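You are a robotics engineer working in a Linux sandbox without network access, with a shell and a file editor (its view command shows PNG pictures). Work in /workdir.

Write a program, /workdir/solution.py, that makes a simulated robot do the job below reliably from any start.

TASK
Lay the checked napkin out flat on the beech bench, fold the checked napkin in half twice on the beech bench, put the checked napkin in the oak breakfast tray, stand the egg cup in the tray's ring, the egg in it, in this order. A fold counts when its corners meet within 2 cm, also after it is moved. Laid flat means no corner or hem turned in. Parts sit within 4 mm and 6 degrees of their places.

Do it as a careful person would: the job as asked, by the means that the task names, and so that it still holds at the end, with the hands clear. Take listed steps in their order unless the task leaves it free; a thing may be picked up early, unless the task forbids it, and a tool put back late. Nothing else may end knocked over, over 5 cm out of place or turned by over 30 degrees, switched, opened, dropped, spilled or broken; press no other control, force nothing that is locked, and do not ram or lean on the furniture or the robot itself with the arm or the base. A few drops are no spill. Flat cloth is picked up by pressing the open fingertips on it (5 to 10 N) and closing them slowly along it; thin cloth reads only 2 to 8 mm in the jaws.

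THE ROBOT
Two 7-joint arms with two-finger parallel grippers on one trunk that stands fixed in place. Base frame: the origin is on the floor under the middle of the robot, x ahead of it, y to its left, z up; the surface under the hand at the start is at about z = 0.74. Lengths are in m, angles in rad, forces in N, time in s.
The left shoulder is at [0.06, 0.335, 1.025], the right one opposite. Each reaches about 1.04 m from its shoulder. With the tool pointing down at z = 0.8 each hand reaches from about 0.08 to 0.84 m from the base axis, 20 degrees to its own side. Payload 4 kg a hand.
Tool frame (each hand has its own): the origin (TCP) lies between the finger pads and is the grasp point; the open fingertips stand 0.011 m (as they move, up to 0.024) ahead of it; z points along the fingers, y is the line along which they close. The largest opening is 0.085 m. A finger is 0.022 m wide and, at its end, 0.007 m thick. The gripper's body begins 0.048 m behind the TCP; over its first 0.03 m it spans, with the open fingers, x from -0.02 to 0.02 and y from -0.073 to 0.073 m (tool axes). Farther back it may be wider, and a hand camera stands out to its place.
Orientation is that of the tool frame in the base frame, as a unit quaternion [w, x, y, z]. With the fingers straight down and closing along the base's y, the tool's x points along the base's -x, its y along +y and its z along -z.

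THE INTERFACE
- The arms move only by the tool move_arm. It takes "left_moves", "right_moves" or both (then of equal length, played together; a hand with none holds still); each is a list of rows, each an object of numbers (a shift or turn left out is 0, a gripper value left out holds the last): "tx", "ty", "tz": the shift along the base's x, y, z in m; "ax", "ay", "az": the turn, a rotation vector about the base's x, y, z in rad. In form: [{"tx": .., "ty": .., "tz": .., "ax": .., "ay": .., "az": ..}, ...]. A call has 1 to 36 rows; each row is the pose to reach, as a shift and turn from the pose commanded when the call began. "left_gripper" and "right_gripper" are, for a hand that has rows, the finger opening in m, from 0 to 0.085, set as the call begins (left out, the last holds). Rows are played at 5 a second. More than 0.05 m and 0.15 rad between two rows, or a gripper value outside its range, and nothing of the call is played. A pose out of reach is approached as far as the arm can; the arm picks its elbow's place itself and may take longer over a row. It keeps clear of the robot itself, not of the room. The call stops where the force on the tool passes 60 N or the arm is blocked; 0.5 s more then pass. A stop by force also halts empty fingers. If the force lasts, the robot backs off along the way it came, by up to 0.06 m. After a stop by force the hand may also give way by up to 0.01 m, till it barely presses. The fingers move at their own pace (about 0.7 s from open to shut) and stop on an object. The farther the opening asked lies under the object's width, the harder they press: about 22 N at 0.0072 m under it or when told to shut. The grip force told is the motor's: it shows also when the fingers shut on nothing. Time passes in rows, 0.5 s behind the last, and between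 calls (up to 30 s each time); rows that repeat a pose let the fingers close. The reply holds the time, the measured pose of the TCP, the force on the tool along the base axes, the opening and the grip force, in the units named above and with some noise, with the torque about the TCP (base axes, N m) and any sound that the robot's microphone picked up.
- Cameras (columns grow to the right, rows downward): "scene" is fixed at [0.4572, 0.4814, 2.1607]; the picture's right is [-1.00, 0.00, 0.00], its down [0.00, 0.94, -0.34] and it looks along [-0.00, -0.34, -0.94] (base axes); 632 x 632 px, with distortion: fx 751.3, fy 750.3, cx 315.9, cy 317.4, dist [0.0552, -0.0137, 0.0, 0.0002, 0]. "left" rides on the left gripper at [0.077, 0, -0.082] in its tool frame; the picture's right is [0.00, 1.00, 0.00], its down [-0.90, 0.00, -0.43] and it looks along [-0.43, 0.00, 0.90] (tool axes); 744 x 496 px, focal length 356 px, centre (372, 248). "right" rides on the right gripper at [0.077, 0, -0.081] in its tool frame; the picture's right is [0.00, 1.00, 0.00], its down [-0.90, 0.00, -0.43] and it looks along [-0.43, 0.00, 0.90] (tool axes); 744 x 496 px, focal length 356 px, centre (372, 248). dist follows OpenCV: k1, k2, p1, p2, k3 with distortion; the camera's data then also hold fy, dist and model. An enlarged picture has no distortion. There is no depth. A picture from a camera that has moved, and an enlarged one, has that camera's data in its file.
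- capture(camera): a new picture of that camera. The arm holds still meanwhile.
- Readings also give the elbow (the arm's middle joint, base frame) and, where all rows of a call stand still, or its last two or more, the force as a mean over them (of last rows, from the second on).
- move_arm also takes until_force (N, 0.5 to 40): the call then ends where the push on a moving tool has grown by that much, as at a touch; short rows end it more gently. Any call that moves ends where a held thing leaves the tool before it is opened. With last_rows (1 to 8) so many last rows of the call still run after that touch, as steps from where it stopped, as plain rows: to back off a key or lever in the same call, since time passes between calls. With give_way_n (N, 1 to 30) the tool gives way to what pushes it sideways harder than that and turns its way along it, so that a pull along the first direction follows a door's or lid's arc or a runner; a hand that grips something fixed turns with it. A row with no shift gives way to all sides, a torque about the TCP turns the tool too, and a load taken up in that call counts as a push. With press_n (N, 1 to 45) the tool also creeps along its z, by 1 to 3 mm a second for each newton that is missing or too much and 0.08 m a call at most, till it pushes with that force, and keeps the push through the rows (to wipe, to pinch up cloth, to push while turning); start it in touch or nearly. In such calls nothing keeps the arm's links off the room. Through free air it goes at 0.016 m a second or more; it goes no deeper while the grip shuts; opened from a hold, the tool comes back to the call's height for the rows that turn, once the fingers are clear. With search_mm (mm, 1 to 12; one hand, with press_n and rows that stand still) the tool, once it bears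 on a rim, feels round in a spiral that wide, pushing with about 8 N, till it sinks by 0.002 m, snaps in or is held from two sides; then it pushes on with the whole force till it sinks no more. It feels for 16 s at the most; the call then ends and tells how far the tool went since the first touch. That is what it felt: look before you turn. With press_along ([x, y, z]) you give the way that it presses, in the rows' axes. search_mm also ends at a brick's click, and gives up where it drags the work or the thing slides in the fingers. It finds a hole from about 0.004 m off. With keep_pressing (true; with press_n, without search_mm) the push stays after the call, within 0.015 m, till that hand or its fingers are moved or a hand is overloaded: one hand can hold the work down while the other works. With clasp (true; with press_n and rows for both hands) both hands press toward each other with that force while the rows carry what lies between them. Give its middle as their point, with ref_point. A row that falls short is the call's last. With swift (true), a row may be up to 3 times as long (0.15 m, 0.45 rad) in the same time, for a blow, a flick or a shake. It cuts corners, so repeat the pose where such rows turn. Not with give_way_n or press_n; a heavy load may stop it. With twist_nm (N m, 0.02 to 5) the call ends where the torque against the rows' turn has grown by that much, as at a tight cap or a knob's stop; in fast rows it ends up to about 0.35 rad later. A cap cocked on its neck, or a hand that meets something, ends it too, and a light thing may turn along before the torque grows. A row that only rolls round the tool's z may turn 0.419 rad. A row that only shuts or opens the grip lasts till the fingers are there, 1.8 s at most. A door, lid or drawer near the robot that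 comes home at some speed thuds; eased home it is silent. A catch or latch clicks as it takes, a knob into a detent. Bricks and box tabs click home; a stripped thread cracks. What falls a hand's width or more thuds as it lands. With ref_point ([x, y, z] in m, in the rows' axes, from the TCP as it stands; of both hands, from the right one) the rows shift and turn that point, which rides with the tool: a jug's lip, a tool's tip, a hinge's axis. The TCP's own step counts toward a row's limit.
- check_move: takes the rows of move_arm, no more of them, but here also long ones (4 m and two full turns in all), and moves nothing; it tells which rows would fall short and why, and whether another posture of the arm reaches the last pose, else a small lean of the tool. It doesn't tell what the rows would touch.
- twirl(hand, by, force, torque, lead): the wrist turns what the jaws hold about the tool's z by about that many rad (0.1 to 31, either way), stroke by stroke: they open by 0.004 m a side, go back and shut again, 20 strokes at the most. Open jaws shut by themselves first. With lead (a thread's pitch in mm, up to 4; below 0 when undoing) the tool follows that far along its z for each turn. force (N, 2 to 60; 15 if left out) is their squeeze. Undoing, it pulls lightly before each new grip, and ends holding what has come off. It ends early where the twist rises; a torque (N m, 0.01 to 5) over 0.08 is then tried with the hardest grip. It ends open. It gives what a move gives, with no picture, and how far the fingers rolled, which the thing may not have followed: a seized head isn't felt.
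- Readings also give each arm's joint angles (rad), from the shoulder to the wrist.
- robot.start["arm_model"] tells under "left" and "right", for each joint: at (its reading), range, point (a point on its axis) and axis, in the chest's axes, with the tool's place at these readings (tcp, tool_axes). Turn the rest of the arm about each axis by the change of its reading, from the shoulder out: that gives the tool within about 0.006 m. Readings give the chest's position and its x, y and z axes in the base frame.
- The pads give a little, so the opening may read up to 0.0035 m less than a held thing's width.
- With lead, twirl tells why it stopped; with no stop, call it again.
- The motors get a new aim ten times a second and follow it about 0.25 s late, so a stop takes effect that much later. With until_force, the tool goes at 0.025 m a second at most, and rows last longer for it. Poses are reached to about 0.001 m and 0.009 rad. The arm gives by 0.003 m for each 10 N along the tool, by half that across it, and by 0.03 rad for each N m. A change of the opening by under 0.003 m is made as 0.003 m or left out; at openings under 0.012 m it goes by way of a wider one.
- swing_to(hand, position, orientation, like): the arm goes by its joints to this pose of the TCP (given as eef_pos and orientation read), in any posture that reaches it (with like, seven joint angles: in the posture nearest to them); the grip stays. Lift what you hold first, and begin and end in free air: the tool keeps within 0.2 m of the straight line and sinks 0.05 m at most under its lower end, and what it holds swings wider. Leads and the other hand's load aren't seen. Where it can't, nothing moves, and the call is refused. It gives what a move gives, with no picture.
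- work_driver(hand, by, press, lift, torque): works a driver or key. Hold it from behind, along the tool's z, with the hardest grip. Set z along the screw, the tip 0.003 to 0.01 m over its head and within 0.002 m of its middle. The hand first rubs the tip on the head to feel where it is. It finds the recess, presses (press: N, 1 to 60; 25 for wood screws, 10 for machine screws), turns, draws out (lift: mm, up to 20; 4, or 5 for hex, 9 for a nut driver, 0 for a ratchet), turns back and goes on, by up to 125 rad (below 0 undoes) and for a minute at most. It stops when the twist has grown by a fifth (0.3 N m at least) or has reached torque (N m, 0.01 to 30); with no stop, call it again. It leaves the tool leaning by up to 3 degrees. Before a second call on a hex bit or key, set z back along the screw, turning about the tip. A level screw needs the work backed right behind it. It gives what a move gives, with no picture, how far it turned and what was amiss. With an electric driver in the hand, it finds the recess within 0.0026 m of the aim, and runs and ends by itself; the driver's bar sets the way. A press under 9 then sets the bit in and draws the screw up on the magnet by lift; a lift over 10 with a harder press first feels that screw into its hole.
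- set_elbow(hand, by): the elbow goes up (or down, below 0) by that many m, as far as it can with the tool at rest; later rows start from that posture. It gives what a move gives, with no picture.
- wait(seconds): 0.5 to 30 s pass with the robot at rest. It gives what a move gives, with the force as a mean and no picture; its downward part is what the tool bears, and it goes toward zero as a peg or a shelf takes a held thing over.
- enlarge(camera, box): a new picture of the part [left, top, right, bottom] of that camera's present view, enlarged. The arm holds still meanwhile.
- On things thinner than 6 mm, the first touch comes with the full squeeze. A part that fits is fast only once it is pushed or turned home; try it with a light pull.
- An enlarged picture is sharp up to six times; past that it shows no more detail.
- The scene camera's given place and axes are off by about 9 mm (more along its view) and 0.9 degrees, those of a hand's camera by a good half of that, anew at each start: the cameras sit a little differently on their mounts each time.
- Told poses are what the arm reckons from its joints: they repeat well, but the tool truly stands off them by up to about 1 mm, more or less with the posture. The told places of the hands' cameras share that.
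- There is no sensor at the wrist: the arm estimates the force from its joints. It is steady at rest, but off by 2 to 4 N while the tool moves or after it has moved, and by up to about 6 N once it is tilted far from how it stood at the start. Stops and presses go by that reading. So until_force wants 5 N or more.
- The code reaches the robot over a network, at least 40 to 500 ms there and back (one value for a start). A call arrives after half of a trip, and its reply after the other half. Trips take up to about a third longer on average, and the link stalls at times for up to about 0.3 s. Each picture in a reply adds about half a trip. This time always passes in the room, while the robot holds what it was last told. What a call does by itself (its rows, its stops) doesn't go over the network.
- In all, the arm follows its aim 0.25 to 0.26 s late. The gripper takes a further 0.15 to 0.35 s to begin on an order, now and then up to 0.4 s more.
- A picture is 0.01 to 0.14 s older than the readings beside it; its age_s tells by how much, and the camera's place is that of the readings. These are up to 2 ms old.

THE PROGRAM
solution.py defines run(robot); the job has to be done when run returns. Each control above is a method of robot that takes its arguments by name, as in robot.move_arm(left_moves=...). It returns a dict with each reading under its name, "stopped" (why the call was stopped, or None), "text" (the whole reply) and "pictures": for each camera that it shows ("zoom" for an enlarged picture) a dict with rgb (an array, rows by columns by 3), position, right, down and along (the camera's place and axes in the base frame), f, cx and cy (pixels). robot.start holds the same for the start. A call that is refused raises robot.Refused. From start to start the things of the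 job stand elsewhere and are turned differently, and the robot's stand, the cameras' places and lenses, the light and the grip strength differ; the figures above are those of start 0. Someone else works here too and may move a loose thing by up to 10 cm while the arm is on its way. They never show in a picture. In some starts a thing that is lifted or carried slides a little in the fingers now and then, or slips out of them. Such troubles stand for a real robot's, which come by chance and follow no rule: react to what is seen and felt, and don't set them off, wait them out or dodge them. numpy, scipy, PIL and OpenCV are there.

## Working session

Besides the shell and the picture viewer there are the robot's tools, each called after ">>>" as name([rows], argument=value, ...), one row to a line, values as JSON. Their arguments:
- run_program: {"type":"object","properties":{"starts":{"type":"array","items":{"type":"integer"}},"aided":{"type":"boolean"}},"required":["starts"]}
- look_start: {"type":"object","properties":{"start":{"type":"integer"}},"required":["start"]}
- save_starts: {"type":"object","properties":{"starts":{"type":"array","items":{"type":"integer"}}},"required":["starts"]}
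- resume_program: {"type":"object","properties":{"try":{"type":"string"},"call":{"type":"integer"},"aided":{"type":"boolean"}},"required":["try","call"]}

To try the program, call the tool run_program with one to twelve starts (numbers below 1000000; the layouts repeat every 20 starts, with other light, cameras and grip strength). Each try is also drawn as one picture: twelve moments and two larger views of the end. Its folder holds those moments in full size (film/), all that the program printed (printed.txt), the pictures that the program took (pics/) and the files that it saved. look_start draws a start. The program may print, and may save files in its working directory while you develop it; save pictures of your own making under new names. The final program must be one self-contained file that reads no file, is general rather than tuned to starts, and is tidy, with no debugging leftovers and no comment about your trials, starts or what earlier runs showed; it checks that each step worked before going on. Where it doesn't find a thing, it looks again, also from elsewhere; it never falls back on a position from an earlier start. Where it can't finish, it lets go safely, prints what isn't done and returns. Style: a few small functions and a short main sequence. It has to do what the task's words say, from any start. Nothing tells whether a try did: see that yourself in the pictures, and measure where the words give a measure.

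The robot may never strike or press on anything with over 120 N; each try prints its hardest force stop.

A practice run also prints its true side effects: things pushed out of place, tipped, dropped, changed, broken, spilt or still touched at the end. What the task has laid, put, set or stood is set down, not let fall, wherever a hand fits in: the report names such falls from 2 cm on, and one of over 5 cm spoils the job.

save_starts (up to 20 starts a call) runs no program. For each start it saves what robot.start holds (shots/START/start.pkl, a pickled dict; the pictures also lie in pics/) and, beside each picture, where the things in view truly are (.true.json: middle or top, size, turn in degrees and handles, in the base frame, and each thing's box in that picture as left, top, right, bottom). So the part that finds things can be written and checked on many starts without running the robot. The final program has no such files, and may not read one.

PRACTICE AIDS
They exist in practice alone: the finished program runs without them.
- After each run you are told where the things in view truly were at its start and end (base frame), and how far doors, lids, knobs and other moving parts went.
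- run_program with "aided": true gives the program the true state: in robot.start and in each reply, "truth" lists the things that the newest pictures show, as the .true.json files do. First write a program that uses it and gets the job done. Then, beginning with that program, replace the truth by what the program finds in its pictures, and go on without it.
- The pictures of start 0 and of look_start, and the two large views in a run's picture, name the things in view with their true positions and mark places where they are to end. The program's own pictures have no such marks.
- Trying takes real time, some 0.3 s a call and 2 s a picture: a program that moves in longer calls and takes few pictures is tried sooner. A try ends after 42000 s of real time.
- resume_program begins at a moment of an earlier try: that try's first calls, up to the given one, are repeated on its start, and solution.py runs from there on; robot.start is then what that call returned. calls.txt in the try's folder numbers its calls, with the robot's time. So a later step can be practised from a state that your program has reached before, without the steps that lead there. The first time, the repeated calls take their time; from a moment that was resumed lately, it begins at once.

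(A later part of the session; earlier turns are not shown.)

View /tmp/a.png

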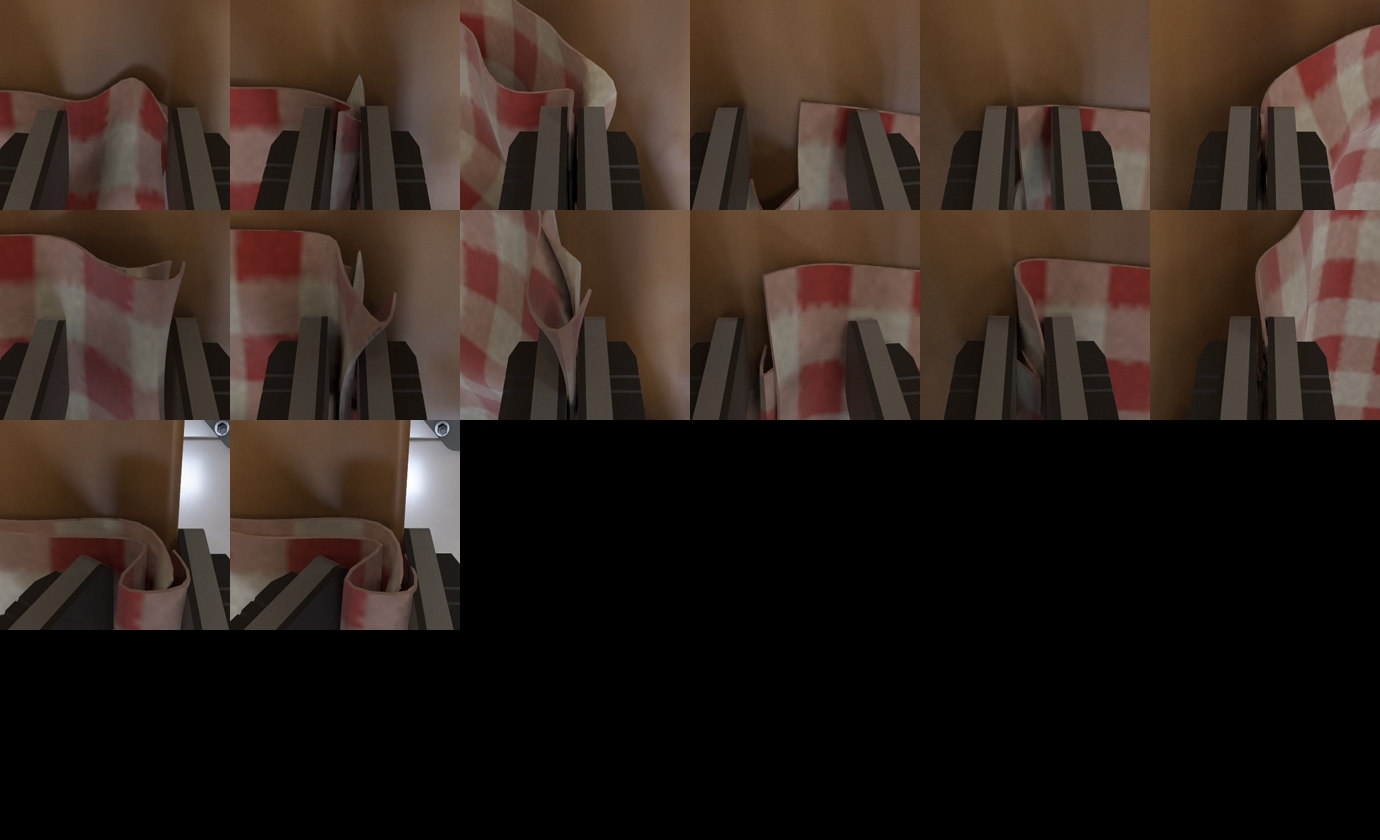

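```bash
cd /workdir; ls; ls dev; wc -l dev/p*.py dev/log.py; cat dev/build.sh
```

```text
__pycache__
dev
pics
runs
shots
solution.py
start0
act1.py
build.sh
cal.py
crop.py
e1.py
e10.py
e11.py
e2.py
e3.py
e4.py
e5.py
e6.py
e7.py
e8.py
e9.py
ids.py
kin.py
last.sh
ld.py
lib0.py
lib1.py
lock
log.py
m.py
mock.py
p1_vision.py
p2_arms.py
p3_napkin.py
p3_old.py
p3_v2.py
p4_egg.py
sv.py
t1.py
t2.py
t3.py
t4.py
tops.py
vis.py
x1.py
x10.py
x11.py
x12.py
x2.py
x3.py
x4.py
x5.py
x6.py
x7.py
x8.py
x9.py
  359 dev/p1_vision.py
  161 dev/p2_arms.py
  451 dev/p3_napkin.py
  325 dev/p3_old.py
  343 dev/p3_v2.py
  132 dev/p4_egg.py
   88 dev/log.py
 1859 total
#!/bin/bash
cd /workdir; cat dev/p1_vision.py dev/p2_arms.py dev/p3_napkin.py dev/p4_egg.py dev/log.py dev/$1.py > solution.py; python3 -c "import solution"
```

```bash
cd /workdir; cat dev/p1_vision.py
```

```text
"""Spread and fold the napkin, lay it in the tray, then set the egg cup in its ring and the egg in the cup."""
from collections import namedtuple

import cv2
import numpy as np
from scipy import ndimage
from scipy.optimize import least_squares
from scipy.spatial.transform import Rotation

HANDS = ('left', 'right')
SIDE = {'left': 1, 'right': -1}
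BENCH = 0.74                    # height of the bench top
NAPKIN = 0.374                  # side of the napkin as it lies
CHECK = 0.03                    # period of its stripes
HEM = 0.01                      # width of the stripe along each hem
TRAY = np.array([0.32, 0.244, 0.762])      # length and width inside the rim, and the rim's height
TRAY_FLOOR = 0.746
RIM = 0.008                     # thickness of the tray's rim
BOARD = np.array([0.11, 0.2, 0.75])
OPEN = 0.085                    # widest opening of the jaws
TIP = 0.024                     # how far the shut fingertips stand ahead of the TCP


# ---------------------------------------------------------------- geometry

def unit(angle):
    return np.array([np.cos(angle), np.sin(angle)])


def bearing(v):
    return np.arctan2(v[1], v[0])


def wrap(angle, mid=0.0, period=2 * np.pi):
    return mid + (angle - mid + period / 2) % period - period / 2


def norm(v):
    return np.linalg.norm(v, axis=-1)


def along(v):
    return v / norm(v)[..., None]


def left_of(v):
    return v[..., ::-1] * [-1, 1]


def lifted(xy, z):
    xy = np.asarray(xy, float)
    return np.concatenate([xy, np.broadcast_to(z, xy.shape[:-1])[..., None]], -1)


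# ---------------------------------------------------------------- pictures

def axes(pic):
    return np.array([pic['right'], pic['down'], pic['along']])


def project(pic, points):
    q = (points - pic['position']) @ axes(pic).T
    return q[..., :2] / np.maximum(q[..., 2:], 1e-3) * pic['f'] + [pic['cx'], pic['cy']]


def pixels(image, px):
    return ndimage.map_coordinates(image, [px[..., 1] - 0.5, px[..., 0] - 0.5], order=1, mode='nearest')


def remounted(pic, fix):
    """The picture with its camera shifted by fix[:3] and turned by fix[3:], in the camera's own axes."""
    right, down, ahead = Rotation.from_rotvec(fix[3:] @ axes(pic)).apply(axes(pic))
    return dict(pic, position=pic['position'] + fix[:3] @ axes(pic), right=right, down=down, along=ahead)


def mount_error(pic, to_base):
    """How a hand camera truly sits, from the edges of the open finger pads in its picture."""
    edges = [((0.0111, 0.0438, -0.022), (0.0111, 0.0438, 0.008), (0, 1, 0)),
             ((-0.0111, 0.0425, -0.019), (-0.0111, 0.0425, 0.007), (-1, 0, 0)),
             ((-0.007, 0.0425, 0.011), (0.007, 0.0425, 0.011), (0, 0, 1))]
    model = np.array([np.linspace((a, n), (b, n), 14) * [1, s, 1] for s in (1, -1) for a, b, n in edges])
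    points = to_base(model[:, :, 0].reshape(-1, 3))
    px = project(pic, points)
    normal = along(left_of(np.gradient(px.reshape(6, -1, 2), axis=1).reshape(-1, 2)))
    brighter = project(pic, to_base((model[:, :, 0] + 0.001 * model[:, :, 1]).reshape(-1, 3))) - px
    normal *= np.sign(np.sum(normal * brighter, 1))[:, None]
    grey = pic['rgb'].astype(np.float32).mean(-1)
    shifts = np.mgrid[-12:12.1:0.75, -12:12.1:0.75, -24:25:2].reshape(3, -1).T / 1000
    q, n = project(pic, points[::2] - (shifts @ axes(pic))[:, None]), 2.5 * normal[::2]
    soft = cv2.GaussianBlur(np.log(grey + 4), (0, 0), 1.5)
    fix = np.r_[shifts[np.argmax(np.tanh(3 * (pixels(soft, q + n) - pixels(soft, q - n))).mean(1))], 0, 0, 0]
    grey, n = cv2.GaussianBlur(grey, (0, 0), 0.7), normal[:, None]
    for reach in (4, 2.5):
        q = project(remounted(pic, fix), points)[:, None] + np.arange(-reach, reach, 0.1)[:, None] * n
        found = q[np.arange(len(q)), np.argmax(pixels(grey, q + n) - pixels(grey, q - n), 1)]
        fix = least_squares(lambda f: np.r_[np.sum((project(remounted(pic, f), points) - found) * normal, 1), f[3:] / 0.004],
                            fix, loss='soft_l1', f_scale=0.5, x_scale=1e-3).x
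    return fix


def past_fingers(pic, to_base, opening=OPEN):
    """Mask of the pixels that the fingers leave free."""
    free, shut = np.ones(pic['rgb'].shape[:2], np.uint8), 1 - opening / OPEN
    sections = [(0.0125, 0.0125, 0.0415, 0.052), (-0.005, 0.013, 0.0415, 0.059), (-0.04, 0.02, 0.0415, 0.078)]
    for side in (1, -1):
        box = np.array([(s * x, side * (y - 0.0415 * shut), z + 0.013 * shut) for z, x, *ys in sections for y in ys for s in (1, -1)])
        cv2.fillConvexPoly(free, cv2.convexHull(project(pic, to_base(box)).astype(np.int32)), 0)
    free[int(project(pic, to_base(np.array([0.0, 0, -0.018])))[1]):] = 0
    return free


class Top:
    """A picture redrawn as seen from straight above, on the plane at height z: rows run along x, columns along y."""

    def __init__(self, pic, centre, half, z=BENCH + 0.002, res=0.001):
        self.res, self.origin = res, np.asarray(centre[:2]) - half
        n = int(2 * half / res)
        px = project(pic, lifted(self.xy(np.mgrid[:n, :n].transpose(1, 2, 0)), z)).astype(np.float32) - 0.5
        self.seen = cv2.remap(pic['free'], px, None, cv2.INTER_NEAREST) > 0
        self.seen[[0, -1]] = self.seen[:, [0, -1]] = False
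        self.rgb = cv2.remap(np.ascontiguousarray(pic['rgb']), px, None, cv2.INTER_LINEAR, borderMode=cv2.BORDER_REPLICATE)
        self.log = np.log(cv2.GaussianBlur(self.rgb.astype(np.float32), (0, 0), 0.8) + 4)
        r, g, b = self.log.transpose(2, 0, 1)
        self.red, self.tan, self.light = r - g, g - b, (r + g + b) / 3

    def xy(self, ij):
        return self.origin + np.asarray(ij) * self.res

    def at(self, image, xy):
        ij = (xy - self.origin) / self.res
        return ndimage.map_coordinates(image.astype(np.float32), [ij[..., 0], ij[..., 1]], order=1, mode='nearest')


def blur(image, sigma):
    return cv2.GaussianBlur(image.astype(np.float32), (0, 0), sigma)


def disc(radius):
    return cv2.getStructuringElement(cv2.MORPH_ELLIPSE, (2 * max(1, round(radius)) + 1,) * 2)


def grow(mask, radius):
    return cv2.dilate(mask.astype(np.uint8), disc(radius)) > 0


def shrink(mask, radius):
    return cv2.erode(mask.astype(np.uint8), disc(radius)) > 0


def biggest(mask, weight):
    labels, n = ndimage.label(mask)
    return labels == 1 + np.argmax(ndimage.sum(weight, labels, range(1, n + 1))) if n else mask


# ---------------------------------------------------------------- seeing the napkin

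Corner = namedtuple('Corner', 'xy back ahead index match')    # back and ahead: its two sides, going anticlockwise
Hem = namedtuple('Hem', 'ends ways sense clean')              # a stretch from a corner on, its ways run anticlockwise


def napkin_mask(top):
    mm = 0.001 / top.res
    lit = top.seen & (top.light > 3.2)
    if not lit.any():
        return None
    redder = top.red - top.tan
    checks = lit & (redder > max(0.5, np.percentile(redder[lit], 20) + 0.6)) & (top.red > 0.55)
    checks = grow(shrink(checks, 1.5 * mm), 1.5 * mm)
    near = biggest(grow(checks, 24 * mm), checks)
    checks &= near
    if checks.sum() < 600 * mm * mm:
        return None
    core = shrink(grow(checks, 24 * mm), 25 * mm)
    cloth = np.median(top.tan[core])
    around = grow(near, 15 * mm) & ~near & top.seen & (top.tan > cloth + 0.12)
    wood = np.median(top.tan[around]) if around.any() else cloth + 0.3
    sure = near & top.seen & (blur(top.tan, 1.5 * mm) < cloth + 0.25 * (wood - cloth)) | core
    sure = biggest(grow(shrink(sure, 2 * mm), 2 * mm), checks)
    rim = grow(sure, 8 * mm) & ~grow(sure, 3 * mm) & top.seen
    wood = (blur(np.minimum(top.tan, wood) * rim, 8 * mm) + 0.01 * wood) / (blur(rim, 8 * mm) + 0.01)
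    mask = grow(sure, 6 * mm) & top.seen & (top.tan < (cloth + wood) / 2) | shrink(sure, 2 * mm)
    mask &= grow(shrink(mask, 2 * mm), 3 * mm)
    return ndimage.binary_fill_holes(biggest(mask, checks))


def outline(top, mask):
    """The mask's border, anticlockwise, one point a millimetre."""
    c = max(cv2.findContours(mask.astype(np.uint8), cv2.RETR_EXTERNAL, cv2.CHAIN_APPROX_NONE)[0], key=len)[:, 0, ::-1]
    c = ndimage.gaussian_filter1d(top.xy(c), 1.5, axis=0, mode='wrap')
    if np.sum(left_of(c) * np.roll(c, -1, 0)) < 0:
        c = c[::-1]
    c = c - 0.5 * top.res * left_of(along(np.roll(c, -2, 0) - np.roll(c, 2, 0) + 1e-9))
    c = np.vstack([c, c[:1]])
    s = np.r_[0, np.cumsum(norm(np.diff(c, axis=0)))]
    return np.stack([np.interp(np.arange(0, s[-1], 0.001), s, k) for k in c.T], 1)


def stripes(depth):
    """The pattern at a depth from a hem: 1 in the hem's own colour, -1 in the other."""
    return np.clip(2 * np.sin((HEM - depth) * 2 * np.pi / CHECK), -1, 1)


def standard(v):
    v = v - v.mean(-1, keepdims=True)
    return v / (norm(v)[..., None] + 1e-6)


class Cloth:
    """The napkin in one picture: its outline, its corners and its stripes."""

    def __init__(self, top, mask):
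        self.top, self.mask, self.dye = top, mask, np.exp(-top.red)
        self.edge = outline(top, mask)
        self.centre = (self.edge.min(0) + self.edge.max(0)) / 2
        self.whole = top.seen[grow(mask, 10)].all()
        self.area = mask.sum() * top.res ** 2
        n = len(self.edge)
        back, ahead = along(np.roll(self.edge, 30, 0) - self.edge), along(np.roll(self.edge, -30, 0) - self.edge)
        bend = np.where(np.sum(left_of(ahead) * back, 1) > 0, np.sum(back * ahead, 1), -1)
        tips = [i for i in range(n) if bend[i] > -0.65 and bend[i] == bend[np.arange(i - 25, i + 26) % n].max()]
        in_sight = shrink(top.seen, 7)
        self.tips = [self.corner_at(i) for i in tips if top.at(in_sight, self.piece(i - 30, i + 30)).all()]
        self.way = along(ndimage.gaussian_filter1d(self.edge, 12, axis=0, order=1, mode='wrap'))
        depth = np.arange(0.002, 0.033, 0.001)
        band = top.at(self.dye, self.edge[:, None] + depth[:, None] * left_of(self.way)[:, None])
        self.hemlike = standard(ndimage.uniform_filter1d(band, 30, axis=0, mode='wrap')) @ standard(stripes(depth))

    def piece(self, i, j):
        return self.edge[np.arange(i, j) % len(self.edge)]

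    def corner_at(self, i):
        """A tip of the outline, and how well its stripes match those at a true corner."""
        sides = self.piece(i - 42, i - 6)[::-1], self.piece(i + 7, i + 43)
        back, ahead = (along(np.polyfit(np.arange(36), s, 1)[0]) for s in sides)
        lengths = np.linalg.lstsq(np.stack([back, -ahead], 1), sides[1].mean(0) - sides[0].mean(0), rcond=None)[0]
        xy = sides[0].mean(0) + lengths[0] * back
        u, v = np.mgrid[0.003:0.048:0.0015, 0.003:0.048:0.0015].reshape(2, -1)
        grid = xy + u[:, None] * back + v[:, None] * ahead
        if norm(xy - self.edge[i]) > 0.012:
            return Corner(self.edge[i], back, ahead, i, 0.0)
        dye = standard(self.top.at(self.dye, grid))
        return Corner(xy, back, ahead, i, np.sqrt(2) * min(abs(dye @ standard(stripes(d))) for d in (u, v)))

    def promise(self, tip):
        """How likely a tip is a free corner: true to the pattern, crisp and far out."""
        offsets = [(self.piece(tip.index + i, tip.index + i + 35) - tip.xy) @ left_of(side) for i, side in ((-35, tip.back), (0, tip.ahead))]
        return tip.match - min(0.5, 250 * np.sqrt(np.mean(np.square(offsets)))) + 12 * norm(tip.xy - self.edge.mean(0))

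    def hem_match(self, a, b):
        """How well the stripes along the outline from corner a to corner b match a hem, at the worst place."""
        match = self.hemlike[np.arange(a.index + 30, a.index + (b.index - a.index) % len(self.edge) - 30) % len(self.edge)]
        return max(match.min(), -match.max()) if len(match) > 70 else 0.0

    def hems(self):
        """The long stretches of hem that run straight from a tip."""
        found = []
        for tip in self.tips:
            for sense, side in ((1, tip.ahead), (-1, tip.back)):
                i = (tip.index + sense * np.arange(40, 345)) % len(self.edge)
                match = self.hemlike[i] * np.sign(self.hemlike[i[0]])
                n = np.argmin(np.r_[(match > 0.3) & (sense * self.way[i] @ side > 0.8), False])
                if n < 190 or match[:n].mean() < 0.62:
                    continue
                ways = self.way[i[0]], self.way[i[n - 15]]
                end = self.edge[i[n - 1]] + 0.015 * sense * ways[1]
                mate = self.tip_near(end, 0.03) if n > 280 else None
                found.append(Hem((tip.xy, mate.xy if mate else end), ways, sense, tip.match + (mate.match if mate else 0)))
        return found

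    def four_tips(self):
        """The tips at the corners of the box; None if one is lacking."""
        tips = [self.tip_near(xy, 0.05) for xy in self.box()]
        return tips if all(tips) else None

    def box(self):
        """The corners of the least rectangle round the outline, anticlockwise from the near left one."""
        box = cv2.boxPoints(cv2.minAreaRect(self.edge.astype(np.float32))).astype(float)
        return np.array(sorted(box, key=lambda xy: wrap(bearing(xy - box.mean(0)), 1.5 * np.pi)))

    def tip_near(self, xy, reach):
        return min((t for t in self.tips if norm(t.xy - xy) < reach), key=lambda t: norm(t.xy - xy), default=None)

    def stripe_phase(self, xy, direction, depths=(0.008, 0.038)):
        """Distance from xy, a point on the outline, along its direction to the nearest middle of a red stripe."""
        s = np.arange(-0.04, 0.0401, 0.001)
        band = xy + s[:, None, None] * direction + np.arange(*depths, 0.001)[:, None] * left_of(direction)
        weight = np.exp(-0.5 * (s / 0.015) ** 2)[:, None] * self.top.at(shrink(self.mask & self.top.seen, 2), band)
        k = np.broadcast_to(2 * np.pi / CHECK * s[:, None], weight.shape)
        rows = np.concatenate([np.stack([np.cos(k), np.sin(k)], -1), np.broadcast_to(np.eye(k.shape[1]), k.shape + k.shape[1:])], -1)
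        root = np.sqrt(weight).ravel()
        c = np.linalg.lstsq(rows.reshape(root.size, -1) * root[:, None], -self.top.at(self.dye, band).ravel() * root, rcond=None)[0]
        return bearing(c) * CHECK / (2 * np.pi)


def see_napkin(pic, centre, half, res=0.001):
    top = Top(pic, centre, half, res=res)
    mask = napkin_mask(top)
    return None if mask is None else Cloth(top, mask)


# ---------------------------------------------------------------- seeing the tray and the board

Frame = namedtuple('Frame', 'xy turn match')


def rectangle(size, frame):
    ex = unit(frame.turn)
    return frame.xy + np.array([(1, 1), (-1, 1), (-1, -1), (1, -1)]) * size[:2] / 2 @ np.array([ex, left_of(ex)])


def depth_in(size, frame, xy):
    """How far a point lies inside a rectangle; below 0 outside it."""
    return cv2.pointPolygonTest(rectangle(size, frame).astype(np.float32), tuple(map(float, xy)), True)


def find_rectangle(pic, size, centre, half, step):
    """Where the light steps up (or down, below 0) going out over all four sides of a rectangle of this size."""
    best = Frame(np.asarray(centre, float), 0.0, 0.0)
    for res, turns in ((0.003, np.arange(-0.7, 0.71, 0.035)), (0.001, np.arange(-0.035, 0.036, 0.007))):
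        top = Top(pic, best.xy, half, size[2], res)
        light = np.where(top.seen, top.light, np.nan)
        a, b, n = round(size[0] / 2 / res), round(size[1] / 2 / res), len(light)
        found = []
        for turn in best.turn + turns:
            warp = cv2.getRotationMatrix2D((n / 2, n / 2), -np.degrees(turn), 1)
            gx, gy = np.tanh(np.nan_to_num(np.gradient(cv2.warpAffine(light, warp, (n, n), borderValue=np.nan))) / step)
            gx, gy = ndimage.uniform_filter1d(gx, 2 * b, 1), ndimage.uniform_filter1d(gy, 2 * a, 0)
            score = (gx[2 * a:, b:-b] - gx[:-2 * a, b:-b] + gy[a:-a, 2 * b:] - gy[a:-a, :-2 * b]) / 4
            i, j = (np.unravel_index(np.argmax(score), score.shape) + np.array([a, b]) - n / 2) * res
            found.append(Frame(top.xy(n / 2) + i * unit(turn) + j * left_of(unit(turn)), turn, float(score.max())))
        best, half = max(found, key=lambda f: f.match), max(size[:2]) / 2 + 0.02
    return best


# ---------------------------------------------------------------- seeing the round things

# level: height of the widest circle over the foot; hue: weights of the red, tan and light by which it stands out;
# hold: height of the fingertips on it; early: how much too soon the hand may be stopped when it is set in its place
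Round = namedtuple('Round', 'name radius level hue hold early')
CUP = Round('egg cup', 0.025, 0.042, (-0.5, -0.5, 0), 0.022, 0.004)
EGG = Round('egg', 0.0215, 0.026, (2, 0.7, 0.15), 0.016, 0.009)
RING = Round('ring', 0.03, 0.01, (-0.6, 0.6, 0.15), None, None)
Circle = namedtuple('Circle', 'xy match')


def find_circle(pic, thing, centre, half, floor):
    """The middle of a round thing that stands at height floor: where its hue steps down all round."""
    for res, gap, step in ((0.0015, 0.003, 0.05), (0.0004, 0.0012, 0.15)):
        top = Top(pic, centre, half + thing.radius + gap, floor + thing.level, res)
        hue = blur(np.dot(np.stack([top.red, top.tan, top.light], -1), thing.hue), 0.0006 / res)
        hue[~top.seen | grow(shrink(top.red - top.tan > 0.45, 0.002 / res), 0.008 / res)] = np.nan
        ways = unit(np.arange(48) * np.pi / 24).T
        steps = (np.subtract(*(np.roll(hue, np.rint(-r / res * way).astype(int), (0, 1)) for r in (thing.radius - gap, thing.radius + gap)))
                 for way in ways)
        edge = int((thing.radius + gap) / res)
        score = sum(np.nan_to_num(np.tanh(s / step)) for s in steps)[edge:-edge, edge:-edge] / len(ways)
        centre = top.xy(np.add(np.unravel_index(np.argmax(score), score.shape), edge))
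        match, half = score.max() if res > 0.001 else match, 0.004
    return Circle(centre, match)
```

```bash
cd /workdir; cat dev/p2_arms.py
```

```text
# ---------------------------------------------------------------- moving the arms

class Trouble(Exception):
    """A step did not go as planned."""


def pose(xy, height, heading=0.0, lean=(0, 0)):
    """Place of the shut fingertips over the bench, bearing of the camera's side, and the fingers' lean to x and y."""
    return np.array([xy[0], xy[1], BENCH + height, heading, *lean], float)


def raised(p, by):
    return p + [0, 0, by, 0, 0, 0]


def moved(p, by):
    return p + [by[0], by[1], 0, 0, 0, 0]


def attitude(p):
    return Rotation.from_rotvec([p[5], -p[4], 0]) * Rotation.from_euler('xz', [np.pi, p[3]])


def behind(p, distance):
    return p[:3] - distance * attitude(p).apply([0, 0, 1])


def shoulder(hand):
    return np.array([0.06, SIDE[hand] * 0.335, 1.025])


def reaches(hand, p, margin=0.0):
    return 0.235 + margin < norm(behind(p, TIP + 0.31) - shoulder(hand)) < 0.71 - margin


def leaned(hand, p, way=None):
    """The pose, with the fingers leaning (only along way, if given) as far as the arm's reach needs."""
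    way = along(p[:2] - shoulder(hand)[:2]) if way is None else way
    tries = (p + [0, 0, 0, 0, *(sign * lean * way)] for lean in np.arange(0, 1.1, 0.02) for sign in (1, -1))
    return next((q for q in tries if reaches(hand, q)), p)


def round_shoulder(hand, a, b):
    """A pose half-way from a to b; where that way passes too near the shoulder, one that leads round it."""
    way = np.linspace(a, b, 21)
    wrists = np.array([behind(p, TIP + 0.31) for p in way]) - shoulder(hand)
    i = np.argmin(norm(wrists))
    return moved(way[i], (0.27 - norm(wrists[i, :2])) * along(wrists[i, :2])) if norm(wrists[i]) < 0.234 else way[10]


def easy(hand, xy, heading, period=2 * np.pi):
    """The heading, as the wrist takes it with the least twist."""
    return wrap(heading, bearing(xy - shoulder(hand)[:2]) - 0.3 * SIDE[hand], period)


def above(xy, height):
    """A pose from which the hand's camera looks down on xy; it keeps back from the wall shelf."""
    x = min(xy[0] - 0.07, 0.5)
    return pose((x, xy[1]), height, 0, (0.28 + (xy[0] - 0.07 - x) / (height + 0.15), 0))


def parked(hand):
    return pose((0.42, SIDE[hand] * 0.48), 0.28)


class Arms:
    """Both arms and their cameras, worked by poses."""

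    def __init__(self, robot):
        self.robot, self.reply = robot, robot.start
        self.aim = {h: self.pose(h) for h in HANDS}
        self.grip = {h: OPEN for h in HANDS}
        self.mount = {h: mount_error(robot.start['pictures'][h], self.to_base(h)) for h in HANDS}
        for hand in HANDS:
            if self.reply[hand + '_joint angles'][2] > 0:
                self.swing(hand, parked(hand))

    def attitude(self, hand):
        return Rotation.from_quat(np.roll(self.reply[hand + '_orientation'], -1))

    def to_base(self, hand):
        return lambda points: self.attitude(hand).apply(points) + self.reply[hand + '_eef_pos']

    def pose(self, hand):
        down = self.attitude(hand).apply([0, 0, 1])
        p = np.r_[self.to_base(hand)([0, 0, TIP]), 0, np.arccos(np.clip(-down[2], -1, 1)) * unit(bearing(down))]
        forearm = bearing(behind(p, TIP + 0.31) - self.reply[hand + '_elbow'])
        heading = -(attitude(p).inv() * self.attitude(hand)).as_rotvec()[2]
        p[3] = wrap(heading, forearm - SIDE[hand] * self.reply[hand + '_joint angles'][6])
        return p

    def opening(self, hand):
        return self.reply[hand + '_opening']

    def holds(self, hand):
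        return self.opening(hand) > self.grip[hand] + (0.0015 if self.grip[hand] else 0.0007)

    def row(self, hand, p):
        shift = behind(p, TIP) - behind(self.aim[hand], TIP)
        turn = (attitude(p) * attitude(self.aim[hand]).inv()).as_rotvec()
        return dict(zip(('tx', 'ty', 'tz', 'ax', 'ay', 'az'), np.r_[shift, turn].tolist()))

    def play(self, paths, grip=None, **mode):
        if grip is not None:
            self.grip.update({h: float(grip) for h in paths})
            mode.update({h + '_gripper': float(grip) for h in paths})
        for i in range(0, len(next(iter(paths.values()))), 36):
            self.reply = self.robot.move_arm(**{h + '_moves': [self.row(h, p) for p in path[i:i + 36]]
                                                for h, path in paths.items()}, **mode)
            self.aim.update({h: raised(self.pose(h), -0.0003 * mode.get('press_n', 0)) for h in paths})
            if 'until_force' in mode:
                return
            if self.reply['stopped']:
                raise Trouble(self.reply['stopped'])
            for hand, path in paths.items():
                goal = path[:i + 36][-1]
                if 'press_n' not in mode and norm(self.aim[hand][:3] - goal[:3]) > 0.012 + 0.25 * (goal[2] - BENCH):
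                    raise Trouble('a hand fell short of its place')

    def go(self, goals, grip=None, step=0.045, rest=0, **mode):
        """Move each hand named in goals in straight lines through its poses."""
        ways = {h: np.array([self.aim[h]] + [leaned(h, p) for p in np.atleast_2d(g)]) for h, g in goals.items()}
        legs = np.diff(list(ways.values()), axis=1)
        turning = abs(legs[..., 3]) + norm(legs[..., 4:])
        rows = np.maximum((norm(legs[..., :3]) + TIP * norm(legs[..., 4:])) / step, turning / 0.145).max(0)
        marks = np.r_[0, np.cumsum(np.maximum(1, np.ceil(rows)))]
        times = np.arange(1, marks[-1] + 1 + rest)
        self.play({h: np.stack([np.interp(times, marks, k) for k in way.T], 1) for h, way in ways.items()}, grip, **mode)

    def still(self, hands, rows=1, grip=None, **mode):
        self.play({h: [self.aim[h]] * rows for h in hands}, grip, **mode)

    def lift(self, hands, by, grip=None, step=0.025):
        self.go({h: raised(self.aim[h], by) for h in hands}, grip, step)

    def travel(self, goals, grip=OPEN):
        """Go through free air: rise first, keep off the shoulder, and come down only at the end."""
        def route(hand, start, goal):
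            level = max(min(start[2], goal[2]), BENCH + 0.1)
            a, b = (raised(p, max(0, level - p[2])) for p in (start, goal))
            return [a, round_shoulder(hand, a, b), b, goal]
        self.go({h: route(h, self.aim[h], p) for h, p in goals.items()}, grip, rest=1)

    def swing(self, hand, p):
        """Go to a pose by the joints, into the usual posture."""
        like = [-0.15, 0.3, -0.5, 1.55, 0.15, 1.33, -SIDE[hand] * p[3] - 0.3]
        self.reply = self.robot.swing_to(hand=hand, position=behind(p, TIP).tolist(), like=list(map(float, like)),
                                         orientation=np.roll(attitude(p).as_quat(), 1).tolist())
        self.aim[hand] = self.pose(hand)

    def look(self, hand):
        pic = remounted(self.robot.capture(camera=hand)['pictures'][hand], self.mount[hand])
        return dict(pic, free=past_fingers(pic, self.to_base(hand), self.opening(hand)))

    def look_at(self, xy, height, hand=None):
        """A picture of a place on the bench, with the other hand out of the way."""
        hand = hand or ('left' if xy[1] > 0.02 else 'right')
        self.travel({h: above(xy, height) if h == hand else parked(h) for h in HANDS})
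        return self.look(hand)
```

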